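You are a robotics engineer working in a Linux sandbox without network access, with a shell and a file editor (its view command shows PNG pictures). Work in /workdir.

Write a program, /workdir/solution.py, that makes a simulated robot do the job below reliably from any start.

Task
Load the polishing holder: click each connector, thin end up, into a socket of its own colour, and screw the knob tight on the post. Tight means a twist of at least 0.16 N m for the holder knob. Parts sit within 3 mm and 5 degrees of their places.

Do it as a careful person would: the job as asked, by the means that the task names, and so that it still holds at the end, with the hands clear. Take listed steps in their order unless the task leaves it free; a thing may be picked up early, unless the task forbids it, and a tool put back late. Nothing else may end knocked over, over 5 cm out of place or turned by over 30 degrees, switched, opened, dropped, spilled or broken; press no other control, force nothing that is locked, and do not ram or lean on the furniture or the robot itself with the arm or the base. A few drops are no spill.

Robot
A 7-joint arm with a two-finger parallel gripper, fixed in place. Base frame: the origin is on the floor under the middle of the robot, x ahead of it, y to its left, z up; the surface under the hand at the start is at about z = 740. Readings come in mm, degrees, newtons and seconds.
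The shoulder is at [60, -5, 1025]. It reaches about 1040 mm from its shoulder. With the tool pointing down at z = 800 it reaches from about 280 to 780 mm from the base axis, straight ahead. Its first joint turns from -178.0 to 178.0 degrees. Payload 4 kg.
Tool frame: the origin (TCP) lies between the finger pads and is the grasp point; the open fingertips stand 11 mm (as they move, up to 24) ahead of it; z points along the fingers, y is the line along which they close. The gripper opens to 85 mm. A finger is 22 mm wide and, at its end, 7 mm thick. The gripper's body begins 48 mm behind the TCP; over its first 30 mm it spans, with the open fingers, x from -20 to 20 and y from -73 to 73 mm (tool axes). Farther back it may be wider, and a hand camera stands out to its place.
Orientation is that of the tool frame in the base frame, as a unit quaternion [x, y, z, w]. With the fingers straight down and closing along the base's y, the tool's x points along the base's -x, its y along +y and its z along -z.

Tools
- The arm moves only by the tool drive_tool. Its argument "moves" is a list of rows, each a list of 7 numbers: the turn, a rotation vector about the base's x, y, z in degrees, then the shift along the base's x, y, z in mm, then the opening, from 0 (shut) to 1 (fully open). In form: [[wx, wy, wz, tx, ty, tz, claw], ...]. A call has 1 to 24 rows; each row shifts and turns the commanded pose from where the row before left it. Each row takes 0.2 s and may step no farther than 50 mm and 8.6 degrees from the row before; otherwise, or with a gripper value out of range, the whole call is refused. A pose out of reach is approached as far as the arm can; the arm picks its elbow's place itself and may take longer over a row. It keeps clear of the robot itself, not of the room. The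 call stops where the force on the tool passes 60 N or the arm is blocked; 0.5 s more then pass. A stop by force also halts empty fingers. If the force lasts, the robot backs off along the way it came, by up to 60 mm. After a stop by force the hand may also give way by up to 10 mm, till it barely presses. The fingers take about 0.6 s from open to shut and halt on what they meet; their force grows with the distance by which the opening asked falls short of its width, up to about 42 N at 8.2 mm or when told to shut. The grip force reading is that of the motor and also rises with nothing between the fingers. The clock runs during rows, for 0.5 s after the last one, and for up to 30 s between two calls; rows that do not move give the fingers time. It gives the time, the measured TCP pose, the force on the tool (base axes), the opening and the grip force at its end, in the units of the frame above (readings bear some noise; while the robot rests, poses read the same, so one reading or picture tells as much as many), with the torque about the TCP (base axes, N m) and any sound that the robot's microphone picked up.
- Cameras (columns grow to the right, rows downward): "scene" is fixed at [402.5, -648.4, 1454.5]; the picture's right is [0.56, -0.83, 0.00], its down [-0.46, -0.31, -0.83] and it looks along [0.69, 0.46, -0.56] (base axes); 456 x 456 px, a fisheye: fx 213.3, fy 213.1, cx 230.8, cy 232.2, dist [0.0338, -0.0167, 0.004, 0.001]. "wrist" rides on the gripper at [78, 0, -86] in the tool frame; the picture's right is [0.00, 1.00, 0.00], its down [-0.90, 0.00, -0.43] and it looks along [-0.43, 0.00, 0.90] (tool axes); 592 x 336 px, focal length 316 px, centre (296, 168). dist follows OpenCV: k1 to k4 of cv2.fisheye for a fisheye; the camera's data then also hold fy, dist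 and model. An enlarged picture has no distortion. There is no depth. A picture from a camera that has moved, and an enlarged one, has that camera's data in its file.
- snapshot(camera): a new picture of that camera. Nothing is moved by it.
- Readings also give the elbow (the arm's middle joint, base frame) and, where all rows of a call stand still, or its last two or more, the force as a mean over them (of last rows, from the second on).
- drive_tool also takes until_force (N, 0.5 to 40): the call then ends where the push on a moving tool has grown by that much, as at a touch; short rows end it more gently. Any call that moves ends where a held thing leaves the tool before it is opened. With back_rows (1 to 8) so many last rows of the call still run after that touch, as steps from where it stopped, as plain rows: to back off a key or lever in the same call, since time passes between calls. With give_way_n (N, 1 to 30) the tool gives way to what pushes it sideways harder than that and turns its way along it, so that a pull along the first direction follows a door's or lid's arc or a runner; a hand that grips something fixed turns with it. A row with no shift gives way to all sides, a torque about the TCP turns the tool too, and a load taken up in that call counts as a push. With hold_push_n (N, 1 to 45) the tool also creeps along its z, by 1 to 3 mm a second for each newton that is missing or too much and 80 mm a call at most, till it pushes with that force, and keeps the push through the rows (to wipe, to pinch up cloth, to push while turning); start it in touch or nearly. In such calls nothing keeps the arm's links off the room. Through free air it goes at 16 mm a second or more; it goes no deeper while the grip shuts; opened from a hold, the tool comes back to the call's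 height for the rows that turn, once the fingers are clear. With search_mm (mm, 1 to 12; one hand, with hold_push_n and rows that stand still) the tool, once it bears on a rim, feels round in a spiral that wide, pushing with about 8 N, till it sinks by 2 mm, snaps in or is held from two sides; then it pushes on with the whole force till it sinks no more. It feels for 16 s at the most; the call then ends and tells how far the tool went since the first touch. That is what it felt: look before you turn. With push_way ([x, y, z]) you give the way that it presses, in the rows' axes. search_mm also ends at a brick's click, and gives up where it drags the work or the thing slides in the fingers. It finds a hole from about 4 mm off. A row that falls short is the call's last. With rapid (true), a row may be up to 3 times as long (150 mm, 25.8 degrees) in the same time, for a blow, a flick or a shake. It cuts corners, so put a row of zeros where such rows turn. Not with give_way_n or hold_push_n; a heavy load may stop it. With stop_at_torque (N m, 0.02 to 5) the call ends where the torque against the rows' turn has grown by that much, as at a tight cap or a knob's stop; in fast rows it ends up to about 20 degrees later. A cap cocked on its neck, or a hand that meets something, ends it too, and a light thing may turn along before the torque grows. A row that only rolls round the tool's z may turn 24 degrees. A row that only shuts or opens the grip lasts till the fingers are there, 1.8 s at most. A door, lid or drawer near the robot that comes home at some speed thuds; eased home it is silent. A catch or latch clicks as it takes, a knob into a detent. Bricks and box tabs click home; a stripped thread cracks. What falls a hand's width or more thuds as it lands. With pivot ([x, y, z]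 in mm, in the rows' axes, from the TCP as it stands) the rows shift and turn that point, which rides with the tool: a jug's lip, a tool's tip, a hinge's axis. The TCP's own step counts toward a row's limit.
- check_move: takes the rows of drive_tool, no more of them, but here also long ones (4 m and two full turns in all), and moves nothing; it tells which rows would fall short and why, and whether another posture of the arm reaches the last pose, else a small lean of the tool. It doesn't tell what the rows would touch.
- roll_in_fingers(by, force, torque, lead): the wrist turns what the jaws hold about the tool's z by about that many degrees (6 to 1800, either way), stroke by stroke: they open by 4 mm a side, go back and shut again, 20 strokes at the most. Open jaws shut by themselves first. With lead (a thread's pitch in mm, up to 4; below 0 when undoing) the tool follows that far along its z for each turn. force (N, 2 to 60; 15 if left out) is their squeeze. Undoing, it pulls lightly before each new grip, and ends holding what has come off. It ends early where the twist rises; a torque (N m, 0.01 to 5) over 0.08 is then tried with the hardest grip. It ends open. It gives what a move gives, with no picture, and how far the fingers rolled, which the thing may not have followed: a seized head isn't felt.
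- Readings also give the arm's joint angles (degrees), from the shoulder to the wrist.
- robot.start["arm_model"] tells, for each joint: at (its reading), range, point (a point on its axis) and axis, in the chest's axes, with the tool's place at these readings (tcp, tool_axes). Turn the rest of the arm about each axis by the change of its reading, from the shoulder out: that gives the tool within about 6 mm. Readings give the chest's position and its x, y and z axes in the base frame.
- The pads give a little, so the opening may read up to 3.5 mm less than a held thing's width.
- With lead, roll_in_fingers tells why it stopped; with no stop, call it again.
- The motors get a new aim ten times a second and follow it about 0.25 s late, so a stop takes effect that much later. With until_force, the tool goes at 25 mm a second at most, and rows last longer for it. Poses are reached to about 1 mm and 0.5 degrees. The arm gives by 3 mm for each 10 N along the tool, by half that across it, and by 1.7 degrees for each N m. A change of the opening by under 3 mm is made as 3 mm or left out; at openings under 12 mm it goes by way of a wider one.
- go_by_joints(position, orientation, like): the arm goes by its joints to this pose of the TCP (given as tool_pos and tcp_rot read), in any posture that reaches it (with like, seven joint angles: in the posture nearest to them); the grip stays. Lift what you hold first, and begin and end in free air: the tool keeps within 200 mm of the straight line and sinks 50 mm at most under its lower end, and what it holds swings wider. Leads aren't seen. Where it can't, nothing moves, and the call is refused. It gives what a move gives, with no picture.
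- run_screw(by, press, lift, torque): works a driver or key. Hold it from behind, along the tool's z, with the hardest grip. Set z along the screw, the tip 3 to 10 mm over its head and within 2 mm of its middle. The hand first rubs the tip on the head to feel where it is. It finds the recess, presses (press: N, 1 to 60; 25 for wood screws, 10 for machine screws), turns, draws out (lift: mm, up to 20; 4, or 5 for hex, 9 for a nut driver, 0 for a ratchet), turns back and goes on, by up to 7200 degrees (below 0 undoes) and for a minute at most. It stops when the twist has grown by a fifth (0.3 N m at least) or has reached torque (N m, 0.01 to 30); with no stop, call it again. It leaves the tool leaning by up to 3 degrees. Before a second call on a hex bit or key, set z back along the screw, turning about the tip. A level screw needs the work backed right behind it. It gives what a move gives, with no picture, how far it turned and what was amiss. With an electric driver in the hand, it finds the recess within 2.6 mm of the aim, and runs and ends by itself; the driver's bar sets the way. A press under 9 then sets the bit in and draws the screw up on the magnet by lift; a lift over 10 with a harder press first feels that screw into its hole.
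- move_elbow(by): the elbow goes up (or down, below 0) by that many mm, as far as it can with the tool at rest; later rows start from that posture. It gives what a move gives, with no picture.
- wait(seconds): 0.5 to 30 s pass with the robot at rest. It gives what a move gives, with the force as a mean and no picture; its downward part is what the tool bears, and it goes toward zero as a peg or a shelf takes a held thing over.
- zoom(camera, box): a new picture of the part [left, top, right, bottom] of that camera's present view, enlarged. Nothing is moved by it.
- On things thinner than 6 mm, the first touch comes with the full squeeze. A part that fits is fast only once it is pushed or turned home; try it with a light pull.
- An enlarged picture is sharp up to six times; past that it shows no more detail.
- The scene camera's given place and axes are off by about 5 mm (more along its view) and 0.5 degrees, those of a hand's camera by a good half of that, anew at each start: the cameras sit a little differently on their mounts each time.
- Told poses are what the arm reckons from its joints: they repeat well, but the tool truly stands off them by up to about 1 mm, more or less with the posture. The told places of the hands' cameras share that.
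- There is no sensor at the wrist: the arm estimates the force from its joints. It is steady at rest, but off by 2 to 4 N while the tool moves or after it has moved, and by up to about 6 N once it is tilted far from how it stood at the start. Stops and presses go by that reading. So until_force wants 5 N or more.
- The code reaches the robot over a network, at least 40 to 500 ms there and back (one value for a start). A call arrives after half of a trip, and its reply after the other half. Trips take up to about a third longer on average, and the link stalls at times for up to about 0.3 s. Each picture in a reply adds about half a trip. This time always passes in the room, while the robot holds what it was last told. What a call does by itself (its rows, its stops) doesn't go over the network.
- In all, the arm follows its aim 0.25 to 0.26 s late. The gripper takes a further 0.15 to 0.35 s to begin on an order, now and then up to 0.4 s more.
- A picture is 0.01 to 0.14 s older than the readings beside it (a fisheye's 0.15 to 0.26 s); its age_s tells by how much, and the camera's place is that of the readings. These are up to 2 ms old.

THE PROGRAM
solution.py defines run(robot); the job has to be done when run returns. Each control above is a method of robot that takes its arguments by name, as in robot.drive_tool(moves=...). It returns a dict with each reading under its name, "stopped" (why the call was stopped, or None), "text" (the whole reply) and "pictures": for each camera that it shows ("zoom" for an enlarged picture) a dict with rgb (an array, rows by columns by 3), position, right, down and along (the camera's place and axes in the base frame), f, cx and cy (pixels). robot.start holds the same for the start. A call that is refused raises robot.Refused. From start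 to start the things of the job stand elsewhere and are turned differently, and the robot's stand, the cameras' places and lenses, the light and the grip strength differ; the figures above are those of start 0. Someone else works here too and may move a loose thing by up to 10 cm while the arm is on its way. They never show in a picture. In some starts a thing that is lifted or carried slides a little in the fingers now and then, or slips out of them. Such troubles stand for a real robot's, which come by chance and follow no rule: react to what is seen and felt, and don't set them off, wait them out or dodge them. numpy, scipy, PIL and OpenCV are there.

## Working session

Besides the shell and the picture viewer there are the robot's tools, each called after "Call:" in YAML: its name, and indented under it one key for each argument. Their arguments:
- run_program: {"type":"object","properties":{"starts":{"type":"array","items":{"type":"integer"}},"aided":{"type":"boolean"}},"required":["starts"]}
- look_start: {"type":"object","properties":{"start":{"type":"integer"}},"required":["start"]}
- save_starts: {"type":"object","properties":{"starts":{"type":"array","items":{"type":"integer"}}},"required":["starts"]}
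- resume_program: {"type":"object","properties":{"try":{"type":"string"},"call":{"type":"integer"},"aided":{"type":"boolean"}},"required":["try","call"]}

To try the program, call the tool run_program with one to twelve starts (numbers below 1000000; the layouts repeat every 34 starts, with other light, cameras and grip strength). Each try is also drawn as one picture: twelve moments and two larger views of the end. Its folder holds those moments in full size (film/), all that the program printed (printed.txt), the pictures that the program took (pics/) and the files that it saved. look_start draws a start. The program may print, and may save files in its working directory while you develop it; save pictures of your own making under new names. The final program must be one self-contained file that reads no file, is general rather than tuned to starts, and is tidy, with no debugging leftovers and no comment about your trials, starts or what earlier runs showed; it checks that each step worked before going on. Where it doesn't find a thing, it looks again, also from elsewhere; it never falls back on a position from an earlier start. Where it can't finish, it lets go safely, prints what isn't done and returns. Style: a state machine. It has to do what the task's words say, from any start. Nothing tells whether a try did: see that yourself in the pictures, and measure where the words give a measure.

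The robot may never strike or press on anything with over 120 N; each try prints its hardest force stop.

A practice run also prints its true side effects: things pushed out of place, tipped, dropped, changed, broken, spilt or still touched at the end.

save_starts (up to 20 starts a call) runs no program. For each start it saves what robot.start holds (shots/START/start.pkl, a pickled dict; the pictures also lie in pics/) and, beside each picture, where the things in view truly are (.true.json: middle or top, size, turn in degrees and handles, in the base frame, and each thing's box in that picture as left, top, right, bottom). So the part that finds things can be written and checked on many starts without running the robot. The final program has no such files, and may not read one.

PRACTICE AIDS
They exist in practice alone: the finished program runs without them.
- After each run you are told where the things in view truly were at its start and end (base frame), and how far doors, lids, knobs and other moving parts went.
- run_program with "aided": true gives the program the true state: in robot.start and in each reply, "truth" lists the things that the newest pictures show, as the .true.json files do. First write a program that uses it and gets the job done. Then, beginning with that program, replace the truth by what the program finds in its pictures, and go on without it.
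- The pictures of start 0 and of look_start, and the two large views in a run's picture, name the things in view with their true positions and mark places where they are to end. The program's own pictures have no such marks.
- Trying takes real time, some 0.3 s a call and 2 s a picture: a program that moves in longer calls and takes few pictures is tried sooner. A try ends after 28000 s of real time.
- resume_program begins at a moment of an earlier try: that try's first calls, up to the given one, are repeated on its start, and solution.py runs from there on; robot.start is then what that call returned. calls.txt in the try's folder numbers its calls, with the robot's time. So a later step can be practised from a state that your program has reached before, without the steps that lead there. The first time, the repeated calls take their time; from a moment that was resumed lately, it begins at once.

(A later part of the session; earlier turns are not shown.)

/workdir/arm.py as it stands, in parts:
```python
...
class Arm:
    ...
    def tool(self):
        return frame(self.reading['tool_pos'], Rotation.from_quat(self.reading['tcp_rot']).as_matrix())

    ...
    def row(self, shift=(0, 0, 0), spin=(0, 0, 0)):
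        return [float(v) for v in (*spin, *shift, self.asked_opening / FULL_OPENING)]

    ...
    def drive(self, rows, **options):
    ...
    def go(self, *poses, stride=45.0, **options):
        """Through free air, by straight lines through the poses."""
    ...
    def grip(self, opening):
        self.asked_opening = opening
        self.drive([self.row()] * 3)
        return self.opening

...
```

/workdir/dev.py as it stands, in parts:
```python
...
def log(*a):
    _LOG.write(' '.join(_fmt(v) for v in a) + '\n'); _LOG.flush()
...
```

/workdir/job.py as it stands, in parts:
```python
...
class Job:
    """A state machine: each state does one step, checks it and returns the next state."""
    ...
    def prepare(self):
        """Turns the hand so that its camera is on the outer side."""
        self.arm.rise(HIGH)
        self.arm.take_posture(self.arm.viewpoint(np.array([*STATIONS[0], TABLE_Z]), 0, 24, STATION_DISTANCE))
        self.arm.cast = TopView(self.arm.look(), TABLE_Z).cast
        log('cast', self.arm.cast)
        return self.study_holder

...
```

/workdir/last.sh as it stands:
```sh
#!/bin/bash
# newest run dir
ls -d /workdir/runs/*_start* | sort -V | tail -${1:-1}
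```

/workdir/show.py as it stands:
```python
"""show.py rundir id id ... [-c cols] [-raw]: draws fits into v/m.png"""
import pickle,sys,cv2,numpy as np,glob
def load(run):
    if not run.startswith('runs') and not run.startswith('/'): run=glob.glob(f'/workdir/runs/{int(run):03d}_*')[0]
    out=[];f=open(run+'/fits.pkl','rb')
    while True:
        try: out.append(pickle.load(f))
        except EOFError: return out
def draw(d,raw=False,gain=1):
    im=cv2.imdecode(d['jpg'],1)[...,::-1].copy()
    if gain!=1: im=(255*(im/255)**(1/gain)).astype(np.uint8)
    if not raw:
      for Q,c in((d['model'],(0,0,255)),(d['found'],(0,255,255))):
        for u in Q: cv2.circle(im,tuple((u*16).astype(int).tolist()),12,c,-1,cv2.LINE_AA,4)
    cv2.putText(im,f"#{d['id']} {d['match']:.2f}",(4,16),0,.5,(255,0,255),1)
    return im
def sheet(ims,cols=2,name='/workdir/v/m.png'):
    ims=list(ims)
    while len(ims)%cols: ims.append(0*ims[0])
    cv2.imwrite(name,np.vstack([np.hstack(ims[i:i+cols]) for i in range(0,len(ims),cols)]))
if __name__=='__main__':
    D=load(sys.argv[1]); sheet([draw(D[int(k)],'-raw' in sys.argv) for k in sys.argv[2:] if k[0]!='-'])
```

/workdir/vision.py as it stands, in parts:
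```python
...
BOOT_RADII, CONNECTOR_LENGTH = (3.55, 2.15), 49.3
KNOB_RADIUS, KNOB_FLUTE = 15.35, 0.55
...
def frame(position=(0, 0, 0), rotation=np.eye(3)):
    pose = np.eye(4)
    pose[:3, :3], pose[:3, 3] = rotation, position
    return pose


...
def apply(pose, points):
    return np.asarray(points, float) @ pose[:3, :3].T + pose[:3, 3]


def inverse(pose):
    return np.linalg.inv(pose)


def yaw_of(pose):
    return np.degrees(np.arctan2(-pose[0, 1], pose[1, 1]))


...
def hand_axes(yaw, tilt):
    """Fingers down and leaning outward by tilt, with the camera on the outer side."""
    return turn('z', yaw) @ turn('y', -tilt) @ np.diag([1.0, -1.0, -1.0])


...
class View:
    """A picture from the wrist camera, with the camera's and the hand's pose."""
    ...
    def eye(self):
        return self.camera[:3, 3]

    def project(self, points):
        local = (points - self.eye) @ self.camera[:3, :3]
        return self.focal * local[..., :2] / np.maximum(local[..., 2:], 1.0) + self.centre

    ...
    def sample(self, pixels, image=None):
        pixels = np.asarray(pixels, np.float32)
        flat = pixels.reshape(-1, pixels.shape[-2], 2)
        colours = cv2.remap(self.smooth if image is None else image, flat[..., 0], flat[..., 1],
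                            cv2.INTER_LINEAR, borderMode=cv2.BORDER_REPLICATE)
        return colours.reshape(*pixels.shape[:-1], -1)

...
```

```bash
cd /workdir && grep -h 'hover' runs/013*/log.txt | tr -d '[]' | awk '{printf "%s,%s,%s,%s m%s | ", $3,$4,$6,$7,$9; if(NR%4==0) print ""}'; grep -h '^rack' runs/013*/log.txt | cut -c1-110; python3 - <<'E'
import cv2,numpy as np
from show import *
ims=[cv2.imread(f'runs/013_start5/pics/{k}_wrist.png') for k in('006','009','012')]+[draw(load('runs/013_start12')[46],True)]
sheet(ims)
E
```

```text
0.13,-0.26,0.62,3.02 m0.83 | 0.04,-0.65,0.7,0.12 m0.98 | -0.3,-0.48,0.17,0.11 m1.0 | -0.09,-0.,-0.16,0.21 m1.0 | 
-0.42,-0.47,0.23,2.99 m0.83 | -0.08,-0.77,0.58,0.11 m0.98 | 0.21,-0.24,0.57,0.17 m0.98 | -0.32,-0.6,0.63,3.05 m0.87 | 
0.09,-0.32,1.05,0.18 m0.98 | 0.05,-0.47,0.51,3.01 m0.78 | 0.02,0.04,0.43,3.17 m0.85 | 0.01,-0.17,0.36,2.94 m0.78 | 
1.36,0.12,-1.04,-0.04 m0.98 | -0.26,0.63,-1.2,0.17 m0.93 | -0.14,-0.35,-0.55,-0.04 m0.98 | -0.05,-0.31,-0.32,2.78 m0.93 | 
-0.02,0.42,-1.36,0.33 m0.98 | -0.32,0.55,-0.83,0.06 m0.98 | 0.05,0.48,-1.36,0.11 m0.98 | 0.04,0.17,-1.18,0.37 m1.0 | 
-0.35,-0.,-1.3,0.1 m0.96 | -0.08,0.31,-0.52,-0.02 m0.96 | 0.21,0.23,-1.24,0.2 m0.98 | 0.25,0.85,-1.01,0.05 m0.98 | 
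-0.26,0.16,-1.76,-0.13 m0.96 | -0.25,0.28,-1.24,-0.02 m0.98 | -0.07,0.24,-1.19,-0.04 m1.0 | -0.09,0.07,-1.01,0.09 m0.96 | 
-0.56,-0.1,-0.64,0.01 m0.98 | -0.51,-0.21,0.78,0.03 m0.93 | -0.17,0.62,0.34,-0.13 m0.98 | -0.13,0.31,-1.38,0.07 m0.98 | 
0.56,0.4,1.02,-0.05 m0.98 | 0.35,0.53,-0.74,0.04 m0.98 | -0.27,0.48,-0.5,0.02 m1.0 | -0.05,0.02,1.03,-0.01 m0.98 | 
-0.22,-0.35,0.69,0.17 m0.98 | -0.54,-0.67,0.66,0.28 m0.96 | 0.18,-0.51,-0.04,0.06 m1.0 | -0.52,-1.17,-0.13,5.07 m0.93 | 
-0.4,0.11,-1.12,0.33 m0.96 | 0.14,-0.51,1.,0.15 m0.98 | -0.55,-0.88,0.76,0.11 m0.98 | -0.2,-0.69,0.36,0.22 m0.98 | 
-0.2,-0.43,-0.98,0.26 m0.98 | -0.22,-1.22,-0.37,5.17 m0.93 | -0.44,-0.71,0.91,0.01 m0.96 | -0.41,-0.74,0.64,0.17 m0.96 | 
-0.22,-0.22,0.85,0.1 m0.98 | -0.07,0.6,-1.06,0.12 m0.98 | -0.13,0.58,-0.85,0.27 m1.0 | -0.18,0.24,0.8,0.06 m1.0 | 
-0.11,0.06,0.03,0.19 m0.96 | 0.27,0.15,-0.26,0.08 m0.98 | -0.05,0.17,0.72,0.09 m0.98 | -0.08,0.35,-0.92,0.03 m0.96 | 
-0.07,-0.08,0.89,0.12 m0.96 | -0.,-0.18,-1.06,0.09 m0.96 | 0.09,-0.04,-0.88,0.16 m0.96 | 0.29,-0.77,1.17,0.22 m0.96 | 
rack? (662.0 358.0 748.0 y6.0) [#6 (662.5 358.1 748.1 y5.7) m0.76 n96]
rack? (588.0 -128.0 748.0 y12.0) [#7 (587.1 -126.0 748.1 y12.2) m0.68 n94]
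rack [#8 (663.2 358.3 748.1 y5.6) m0.77 n119] TeBlBlBeBeTe
rack [#9 (587.6 -126.1 748.1 y12.3) m0.73 n113] BlBeBlTeBeTe
rack? (664.0 -30.0 748.0 y3.0) [#6 (664.7 -29.3 748.1 y2.6) m0.89 n142]
rack? (666.0 190.0 748.0 y-3.0) [#7 (666.4 189.5 748.1 y-1.6) m0.90 n143]
rack [#8 (665.0 -29.6 748.1 y2.6) m0.67 n103] BlBeBlTeBeTe
rack [#9 (666.0 189.3 748.1 y-1.6) m0.72 n111] TeBlBlBeBeTe
rack? (666.0 -134.0 748.0 y9.0) [#6 (665.3 -132.8 750.1 y9.1) m0.89 n163]
rack? (678.0 364.0 748.0 y-30.0) [#7 (677.5 361.1 750.1 y-31.2) m0.69 n87]
rack [#8 (665.1 -132.5 750.1 y9.1) m0.74 n109] BlBeBlTeBeTe
rack [#9 (678.8 361.6 750.1 y-31.2) m0.71 n109] TeBlBlBeBeTe
rack? (574.0 260.0 748.0 y-0.0) [#6 (574.9 260.6 748.2 y1.4) m0.88 n121]
rack? (758.0 -80.0 748.0 y-12.0) [#7 (759.2 -75.2 748.2 y-11.9) m0.88 n127]
rack [#8 (575.1 260.6 748.2 y1.3) m0.65 n100] TeBlBlBeBeTe
rack [#9 (759.7 -75.5 748.2 y-12.0) m0.81 n125] BlBeBlTeBeTe
rack? (622.0 216.0 748.0 y-3.0) [#6 (621.5 214.7 748.0 y-3.7) m0.84 n158]
rack? (670.0 -200.0 748.0 y-9.0) [#7 (670.8 -199.6 748.0 y-7.4) m0.73 n96]
rack [#8 (621.5 214.6 748.0 y-3.7) m0.69 n107] TeBlBlBeBeTe
rack [#9 (670.6 -200.2 748.0 y-7.4) m0.72 n112] BlBeBlTeBeTe
```

View /workdir/v/m.png

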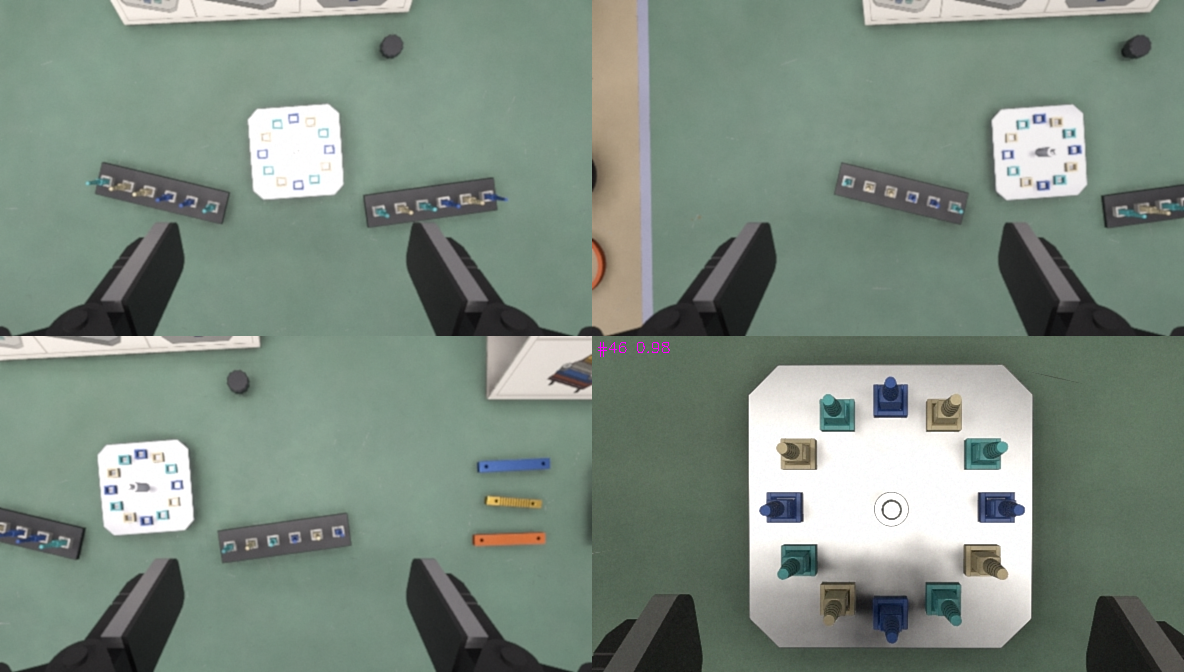

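```bash
cd /workdir && cat >> show.py <<'E'
def toview(d):
    import solution_lib as S
    v=S.View.__new__(S.View); v.rgb=cv2.imdecode(d['jpg'],1); v.smooth=cv2.GaussianBlur(v.rgb.astype(np.float32),(0,0),0.9)
    for k in('told','camera','focal','centre','tool','opening','cast'): setattr(v,k,d[k])
    return v
E
cat > build.sh <<'E'
#!/bin/bash
cd /workdir; cat vision.py arm.py job.py > solution_lib.py; cat solution_lib.py dev.py "$@" > solution.py; python3 -m py_compile solution.py
E
./build.sh; grep -n 'hover' runs/013_start1/log.txt | head -1;  grep -n 'hover' runs/013_start3/log.txt | sed -n 4p; python3 - <<'E'
from show import *
A=load('runs/013_start1');B=load('runs/013_start3')
sheet([draw(A[12],gain=1.6),draw(B[21],gain=1.6),draw(B[8]),draw(A[10]),draw(A[48],gain=1.6),draw(A[50],gain=1.6)])
E
```

```text
15: hover 12 [ 0.13 -0.26  0.    0.62  3.02  0.  ] 0.83 9.1
27: hover 21 [-0.52 -1.17  0.   -0.13  5.07  0.  ] 0.93 9.3
```

View /workdir/v/m.png

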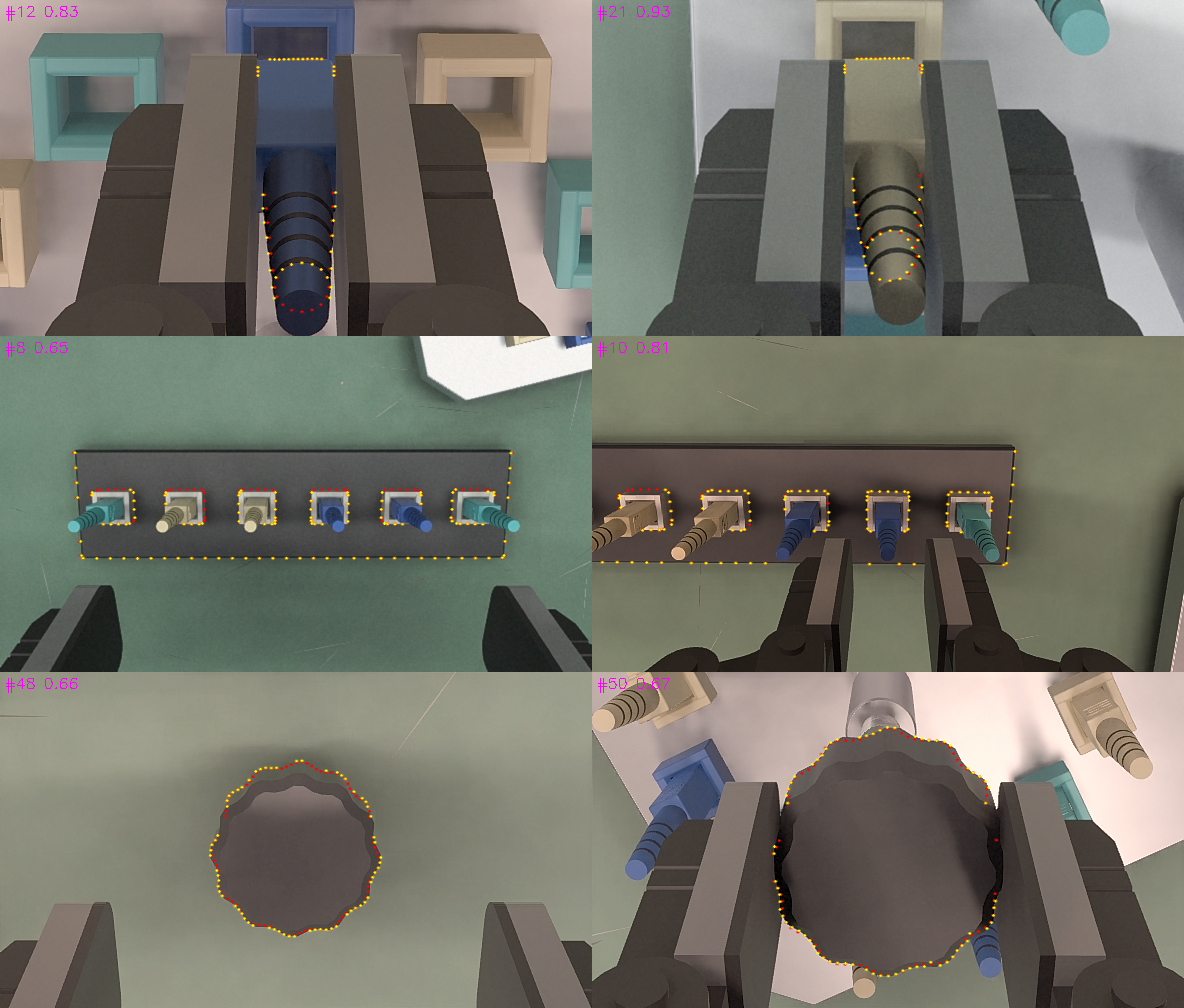

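```bash
cd /workdir && cat > t1.py <<'E'
from show import *
from solution_lib import *
from scipy.signal import find_peaks
np.set_printoptions(precision=2,suppress=True,linewidth=200)
R=[]
for run in glob.glob('runs/013*'):
  for d in load(run):
    if d['kind']=='held_outline' and d['match']>.95:
        v=toview(d); z=np.arange(26,52,.05); r=np.interp(z,[25.2,49.3],BOOT_RADII)
        P=np.stack([np.c_[r,0*z+y,z] for y in(-.3,0,.3)])
        g=np.log(v.sample(v.project(apply(d['pose'],P))).mean((0,2))+4)
        k,p=find_peaks(-g,prominence=.15,width=1)
        if len(k)==4: R.append([*z[k],*p['widths']*.05])
print(len(R),np.mean(R,0),np.std(R,0))
# knob radial profile
for run in ['runs/013_start4','runs/013_start1','runs/013_start12']:
    d=load(run)[48]; v=toview(d); eye=apply(inverse(d['pose']),v.eye)
    a=np.radians(np.arange(0,360,1.5)); facing=np.cos(a)*eye[0]+np.sin(a)*eye[1]>KNOB_RADIUS
    r=np.arange(13.8,17.5,.05); P=np.stack([np.outer(np.cos(a),r),np.outer(np.sin(a),r),np.outer(np.where(facing,14.5,26),1+0*r)],-1)
    c=v.sample(v.project(apply(d['pose'],P))); g=np.linalg.norm(np.diff(c,axis=1),axis=-1); rr=r[g.argmax(1)]+.025
    F=np.fft.rfft(rr)/len(rr)*2; print(rr.mean(),[(k,round(abs(F[k]),2),int(np.degrees(np.angle(F[k])))) for k in np.argsort(-abs(F))[1:6]])
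E
python3 t1.py
```

```text
49 [34.42 37.98 41.54 45.07  1.02  0.78  0.77  0.79] [0.15 0.13 0.11 0.09 1.29 0.1  0.11 0.23]
15.461458333333358 [(np.int64(12), np.float64(0.52), -1), (np.int64(4), np.float64(0.15), 9), (np.int64(5), np.float64(0.14), -31), (np.int64(2), np.float64(0.14), 101), (np.int64(8), np.float64(0.13), -175)]
15.401458333333357 [(np.int64(3), np.float64(0.57), 1), (np.int64(4), np.float64(0.55), -2), (np.int64(12), np.float64(0.34), -21), (np.int64(2), np.float64(0.29), 8), (np.int64(5), np.float64(0.27), -5)]
15.401250000000024 [(np.int64(12), np.float64(0.5), 28), (np.int64(1), np.float64(0.13), 179), (np.int64(25), np.float64(0.11), 29), (np.int64(4), np.float64(0.11), -3), (np.int64(14), np.float64(0.11), 15)]
```

```bash
cd /workdir && cat > e5.py <<'E'
def run(robot):
    j=Job(robot); a=j.arm; j.prepare()
    a.go(frame((620,70,900),hand_axes(0,10)))
    for step in (-.028,-.04,.06,.14):
        for k in range(3):
            a.drive([a.row((step,0,step))]*24); log(step,a.aim[:3,3],a.tool[:3,3])
    for k in range(3):
        a.drive([a.row((0,0,0),(0,0,.04))]*24); log(yaw_of(a.aim),yaw_of(a.tool))
    for k in range(6):
        a.grip(40 if k%2 else 10); log('grip',a.aim[:3,3],a.tool[:3,3])
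    for k in range(6):
        a.drive([a.row((0,0,-.028),(0,0,8 if k%2 else -8))]*15+[a.row()]*2); log('swing',a.aim[:3,3],a.tool[:3,3])
E
./build.sh e5.py
```

```text
(no output)
```

Call:
run_program:
  starts: [9]

```text
start 9: the program ran to its end; ended at 129 s after 31 calls; force stops 0; side effects: none; picture: runs/014_start9/film.png
truly, at the start (base frame, mm): polishing holder middle [546.0, 172.0, 772.0], turned -93.0 degrees; blue connector middle [523.0, 333.0, 772.0], turned -68.0 degrees; beige connector middle [479.0, 2.0, 772.0], turned -72.0 degrees; teal connector middle [476.0, 452.0, 772.0], turned -68.0 degrees; blue connector middle [499.0, -59.0, 772.0], turned -72.0 degrees; beige connector middle [488.0, 422.0, 772.0], turned -68.0 degrees; teal connector middle [535.0, 303.0, 772.0], turned -68.0 degrees; blue connector middle [518.0, -120.0, 772.0], turned -72.0 degrees; beige connector middle [499.0, 392.0, 772.0], turned -68.0 degrees; teal connector middle [489.0, -29.0, 772.0], turned -72.0 degrees; blue connector middle [511.0, 362.0, 772.0], turned -68.0 degrees; beige connector middle [509.0, -90.0, 772.0], turned -72.0 degrees; teal connector middle [470.0, 32.0, 772.0], turned -72.0 degrees; holder knob middle [606.0, 15.0, 754.0], turned 152.0 degrees; connector rack middle [505.0, 377.0, 748.0], turned -68.0 degrees
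truly, at the end (base frame, mm): polishing holder middle [546.0, 172.0, 772.0], turned -93.0 degrees; blue connector middle [523.0, 333.0, 772.0], turned -68.0 degrees; beige connector middle [479.0, 2.0, 772.0], turned -72.0 degrees; blue connector middle [499.0, -59.0, 772.0], turned -72.0 degrees; teal connector middle [535.0, 303.0, 772.0], turned -68.0 degrees; blue connector middle [518.0, -120.0, 772.0], turned -72.0 degrees; teal connector middle [489.0, -29.0, 772.0], turned -72.0 degrees; beige connector middle [509.0, -90.0, 772.0], turned -72.0 degrees; teal connector middle [470.0, 32.0, 772.0], turned -72.0 degrees; holder knob middle [606.0, 15.0, 754.0], turned 152.0 degrees; leaflet middle [799.0, 123.0, 873.0], turned -102.0 degrees; connector rack middle [494.0, -44.0, 748.0], turned -72.0 degrees; connector rack middle [505.0, 377.0, 748.0], turned -68.0 degrees
```

```bash
cd /workdir && cat $(./last.sh)/log.txt
```

```text
cast [-0.07  0.06]
-0.028 [619.18  70.   899.24] [619.5  70.  899.9]
-0.028 [618.51  70.   898.57] [619.5  70.1 899.9]
-0.028 [617.83  70.   897.89] [619.5  70.1 899.9]
-0.04 [616.87  70.   896.93] [619.5  70.1 899.9]
-0.04 [615.91  70.   895.97] [619.5  70.1 899.9]
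-0.04 [614.95  70.   895.01] [619.5  70.1 899.9]
0.06 [616.39  70.   896.45] [622.3  70.9 902.3]
0.06 [617.83  70.   897.89] [624.2  69.8 904.8]
0.06 [619.27  70.   899.33] [627.4  70.1 907.3]
0.14 [622.63  70.   902.69] [629.1  70.2 909.4]
0.14 [625.99  70.   906.05] [631.5  70.3 911.4]
0.14 [629.35  70.   909.41] [634.   70.2 914.1]
-179.06519999876852 -179.5026378761791
-178.1051999987685 -178.46524789909745
-177.1451999987685 -177.5524040846281
grip [629.35  70.   909.41] [634.1  70.1 914.4]
grip [629.35  70.   909.41] [634.1  70.1 914.3]
grip [629.35  70.   909.41] [634.1  70.1 914.4]
grip [629.35  70.   909.41] [634.1  70.1 914.3]
grip [629.35  70.   909.41] [634.1  70.1 914.4]
grip [629.35  70.   909.41] [634.1  70.1 914.4]
swing [629.35  70.   908.99] [633.9  70.3 914.2]
swing [629.35  70.   908.57] [634.2  70.2 914.1]
swing [629.35  70.   908.15] [634.1  70.4 914.2]
swing [629.35  70.   907.73] [634.3  69.8 914.8]
swing [629.35  70.   907.31] [634.5  70.1 914.4]
swing [629.35  70.   906.89] [634.5  70.5 914.7]
```

```bash
cd /workdir; cut -c1-170 runs/011_start11/printed.txt; cut -c1-330 runs/010_start11/printed.txt | tail -12
```

```text
back yaw 161.4 [658.3, 72.3, 837.8] F [-1.43  1.65 -0.13] T [-0.16, -0.06, 0.14] g 47.3 j7 -23.7 []
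free yaw 159.1 [658.4, 72.1, 837.9] F [-1.59  0.86 -0.64] T [-0.07, -0.06, 0.12] g 47.3 j7 -25.6 []
free yaw 157.5 [658.4, 72.0, 837.9] F [-1.89  1.1  -0.46] T [-0.12, -0.06, 0.07] g 47.3 j7 -27.0 []
free yaw 155.6 [658.4, 72.0, 837.9] F [-1.71  0.95 -0.32] T [-0.07, -0.1, 0.1] g 47.3 j7 -28.6 []
grip yaw 155.2 [658.2, 72.6, 837.9] F [-1.16  0.69  0.11] T [0.02, -0.07, 0.1] g 31.7 j7 -29.0 []
[(772.0, -86.0), (808.0, 123.0)]
turn yaw 154.7 [658.2, 72.6, 837.9] F [-0.95  0.3   0.07] T [0.02, -0.1, 0.41] g 31.7 j7 -29.5 []
turn yaw 153.7 [658.2, 72.6, 837.9] F [-0.77  0.8   0.44] T [-0.09, -0.01, 0.48] g 31.7 j7 -30.3 []
turn yaw 152.9 [658.2, 72.6, 837.9] F [-0.48  0.97  0.28] T [-0.1, 0.01, 0.48] g 31.7 j7 -31.1 []
turn yaw 151.9 [658.2, 72.6, 837.9] F [-0.52  1.03  0.23] T [-0.15, -0.03, 0.51] g 31.7 j7 -31.9 []
[(772.0, -86.0), (808.0, 119.0)]
turn yaw 150.8 [658.2, 72.6, 837.9] F [-0.56  0.8   0.31] T [-0.14, -0.01, 0.46] g 31.7 j7 -32.8 []
turn yaw 149.8 [658.2, 72.6, 837.9] F [-0.26  0.42 -0.37] T [-0.15, 0.0, 0.49] g 31.7 j7 -33.7 []
turn yaw 147.7 [658.2, 72.6, 837.9] F [ 0.67  1.04 -0.6 ] T [-0.24, 0.1, 0.91] g 31.7 j7 -35.5 []
turn yaw 144.8 [658.3, 72.6, 837.9] F [ 0.26  0.88 -1.54] T [-0.19, 0.04, 1.09] g 31.7 j7 -38.0 []
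[(772.0, -86.0), (808.0, 116.0)]
open yaw 143.3 [658.2, 72.6, 837.9] F [ 0.43  1.2  -1.32] T [-0.16, 0.13, 0.18] g 40.3 j7 -39.4 []
shut yaw 143.3 [658.2, 72.6, 838.0] F [ 0.56  1.4  -1.03] T [-0.14, 0.12, 0.18] g 31.7 j7 -39.4 []
turn yaw 141.6 [658.2, 72.7, 838.0] F [ 0.37  1.05 -1.21] T [-0.24, 0.18, 0.78] g 32.0 j7 -40.8 []
turn yaw 138.3 [658.2, 72.7, 838.0] F [ 0.3   1.15 -1.48] T [-0.21, 0.14, 0.66] g 32.0 j7 -43.7 []
turn yaw 135.4 [658.3, 72.6, 838.0] F [ 0.7   0.78 -1.06] T [-0.12, 0.2, 0.62] g 32.0 j7 -46.2 []
turn yaw 132.1 [658.3, 72.6, 838.0] F [ 0.54  0.64 -1.35] T [-0.12, 0.22, 0.51] g 31.7 j7 -49.0 []
[(772.0, -86.0), (808.0, 116.0)]
turn yaw 129.4 [658.3, 72.6, 838.0] F [-0.19  0.23 -0.93] T [-0.14, 0.14, 0.64] g 31.7 j7 -51.3 []
turn yaw 126.4 [658.3, 72.7, 838.0] F [-0.46  0.24 -1.18] T [-0.22, 0.06, 0.78] g 31.2 j7 -54.0 []
open yaw 125.4 [658.2, 72.3, 837.8] F [-0.26  0.81 -1.37] T [-0.16, 0.14, 0.08] g 40.3 j7 -54.8 []
shut yaw 125.4 [658.4, 72.5, 837.9] F [ 0.41  1.13 -1.57] T [-0.16, 0.12, 0.07] g 31.7 j7 -54.8 []
turn yaw 123.7 [658.2, 72.8, 837.9] F [-0.85  0.33 -1.26] T [-0.1, 0.04, 0.9] g 31.7 j7 -56.4 []
turn yaw 120.4 [658.4, 72.5, 837.9] F [-0.34  0.27 -1.2 ] T [-0.14, -0.02, 0.79] g 32.0 j7 -59.2 []
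[(772.0, -86.0), (808.0, 116.0)]
turn yaw 117.5 [658.4, 72.5, 837.9] F [ 0.4   1.3  -0.54] T [-0.29, 0.15, 0.71] g 32.0 j7 -61.8 []
turn yaw 114.3 [658.4, 72.5, 837.9] F [-0.67  1.06 -0.48] T [-0.32, -0.04, 0.68] g 32.0 j7 -64.5 []
turn yaw 111.3 [658.4, 72.4, 838.0] F [-0.61  0.28 -0.61] T [-0.28, -0.02, 0.66] g 32.0 j7 -67.1 []
turn yaw 108.3 [658.5, 72.3, 838.0] F [-0.95 -0.39 -0.28] T [-0.12, -0.14, 0.67] g 31.7 j7 -69.8 []
[(772.0, -86.0), (808.0, 116.0)]
turn yaw 105.5 [658.3, 72.7, 838.0] F [-0.86 -1.05 -1.43] T [-0.08, -0.05, 0.73] g 31.2 j7 -72.1 []
turn yaw 102.8 [658.4, 72.6, 838.0] F [-0.97 -0.74 -1.35] T [-0.06, -0.07, 0.86] g 31.7 j7 -74.5 []
turn yaw 99.8 [658.3, 72.8, 838.0] F [-1.43  0.   -2.17] T [-0.11, -0.18, 1.05] g 31.7 j7 -77.2 []
turn yaw 96.2 [658.4, 73.1, 837.9] F [-0.94 -0.01 -1.79] T [-0.09, -0.09, 0.88] g 32.0 j7 -80.4 []
[(772.0, -86.0), (808.0, 116.0)]
open yaw 95.1 [658.5, 72.3, 837.2] F [-1.14  0.49 -2.04] T [-0.07, -0.16, 0.33] g 45.2 j7 -81.2 []
[(772.0, -86.0), (808.0, 116.0)]
grip 33.9 [647.2, -159.2, 779.9] F [0.1, 1.5, -0.5] T [-0.06, 0.07, 0.28] g 32.0 33.0 []
hover 37.1 [659.4, 72.2, 851.0] F [-0.2, 2.1, -0.6] T [-0.18, 0.05, 0.12] g 32.0 32.6 []
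held [ 0.54 -0.07 -0.   -0.   -0.    0.  ] 0.5576923076923077
[-0.36 -0.61  1.87] 38.4 [658.7, 71.2, 846.5] F [-0.6, 2.5, -0.9] T [-0.2, 0.01, 0.15] g 32.0 32.6 []
touch [-0.05  0.69 -2.93] 39.6 [658.9, 72.6, 841.7] F [0.9, 5.1, -3.5] T [-0.54, -0.19, 0.05] g 32.0 32.4 ["stopped in row 3: the force on the tool changed by as much as was asked; the commanded pose now lies on the row's line, as far along as the tool got"]
press [-0.05  0.69 -2.93] 40.8 [658.9, 72.6, 841.7] F [0.4, 5.2, -0.6] T [-0.47, -0.19, 0.02] g 32.0 33.4 []
roll [-0.28  0.62 -5.03] 104.8 [658.8, 72.4, 839.6] F [-0.7, 0.6, -1.4] T [0.16, -0.06, 0.15] g 47.6 0.1 ['fingers rolled: 900.0', 'strokes: 6']
[23.8, 53.9, 37.4, 67.9, -32.4, 68.3, -162.3] [{'name': 'polishing holder', 'centre': [659.0, 72.0, 772.0], 'size': [132.0, 132.0, 65.0], 'yaw': -86.0, 'tilt': 0, 'foot_top_z': [740.0, 805.0]}, {'name': 'holder knob', 'centre': [659.0, 72.0, 813.0], 'size': [32.0, 32.0, 28.0], 'yaw': -64.0, 'tilt': 0, 'foot_top_z': [799.0, 827.0
roll [-0.05  0.31 -6.73] 165.8 [658.8, 72.5, 837.9] F [-0.8, 0.5, -0.4] T [-0.01, -0.13, 0.08] g 47.6 0.0 ['fingers rolled: 720.0', 'strokes: 5']
[25.2, 54.4, 39.6, 68.4, -33.9, 68.2, -162.2] [{'name': 'polishing holder', 'centre': [659.0, 72.0, 772.0], 'size': [132.0, 132.0, 65.0], 'yaw': -86.0, 'tilt': 0, 'foot_top_z': [740.0, 805.0]}, {'name': 'holder knob', 'centre': [659.0, 72.0, 810.0], 'size': [32.0, 32.0, 28.0], 'yaw': -65.0, 'tilt': 0, 'foot_top_z': [796.0, 824.0
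roll [-0.36 -0.02 -7.03] 221.7 [658.4, 72.2, 837.6] F [-0.7, 1.0, -1.2] T [0.05, 0.02, 0.01] g 47.3 0.1 ['fingers rolled: 502.0', 'strokes: 5', 'stopped: the twist at the wrist rose to the torque asked for']
[18.7, 51.6, 24.7, 68.1, -21.1, 64.4, -102.1] [{'name': 'polishing holder', 'centre': [659.0, 72.0, 772.0], 'size': [132.0, 132.0, 65.0], 'yaw': -86.0, 'tilt': 0, 'foot_top_z': [740.0, 805.0]}, {'name': 'holder knob', 'centre': [659.0, 72.0, 808.0], 'size': [32.0, 32.0, 28.0], 'yaw': 123.0, 'tilt': 0, 'foot_top_z': [794.0, 822.0
```

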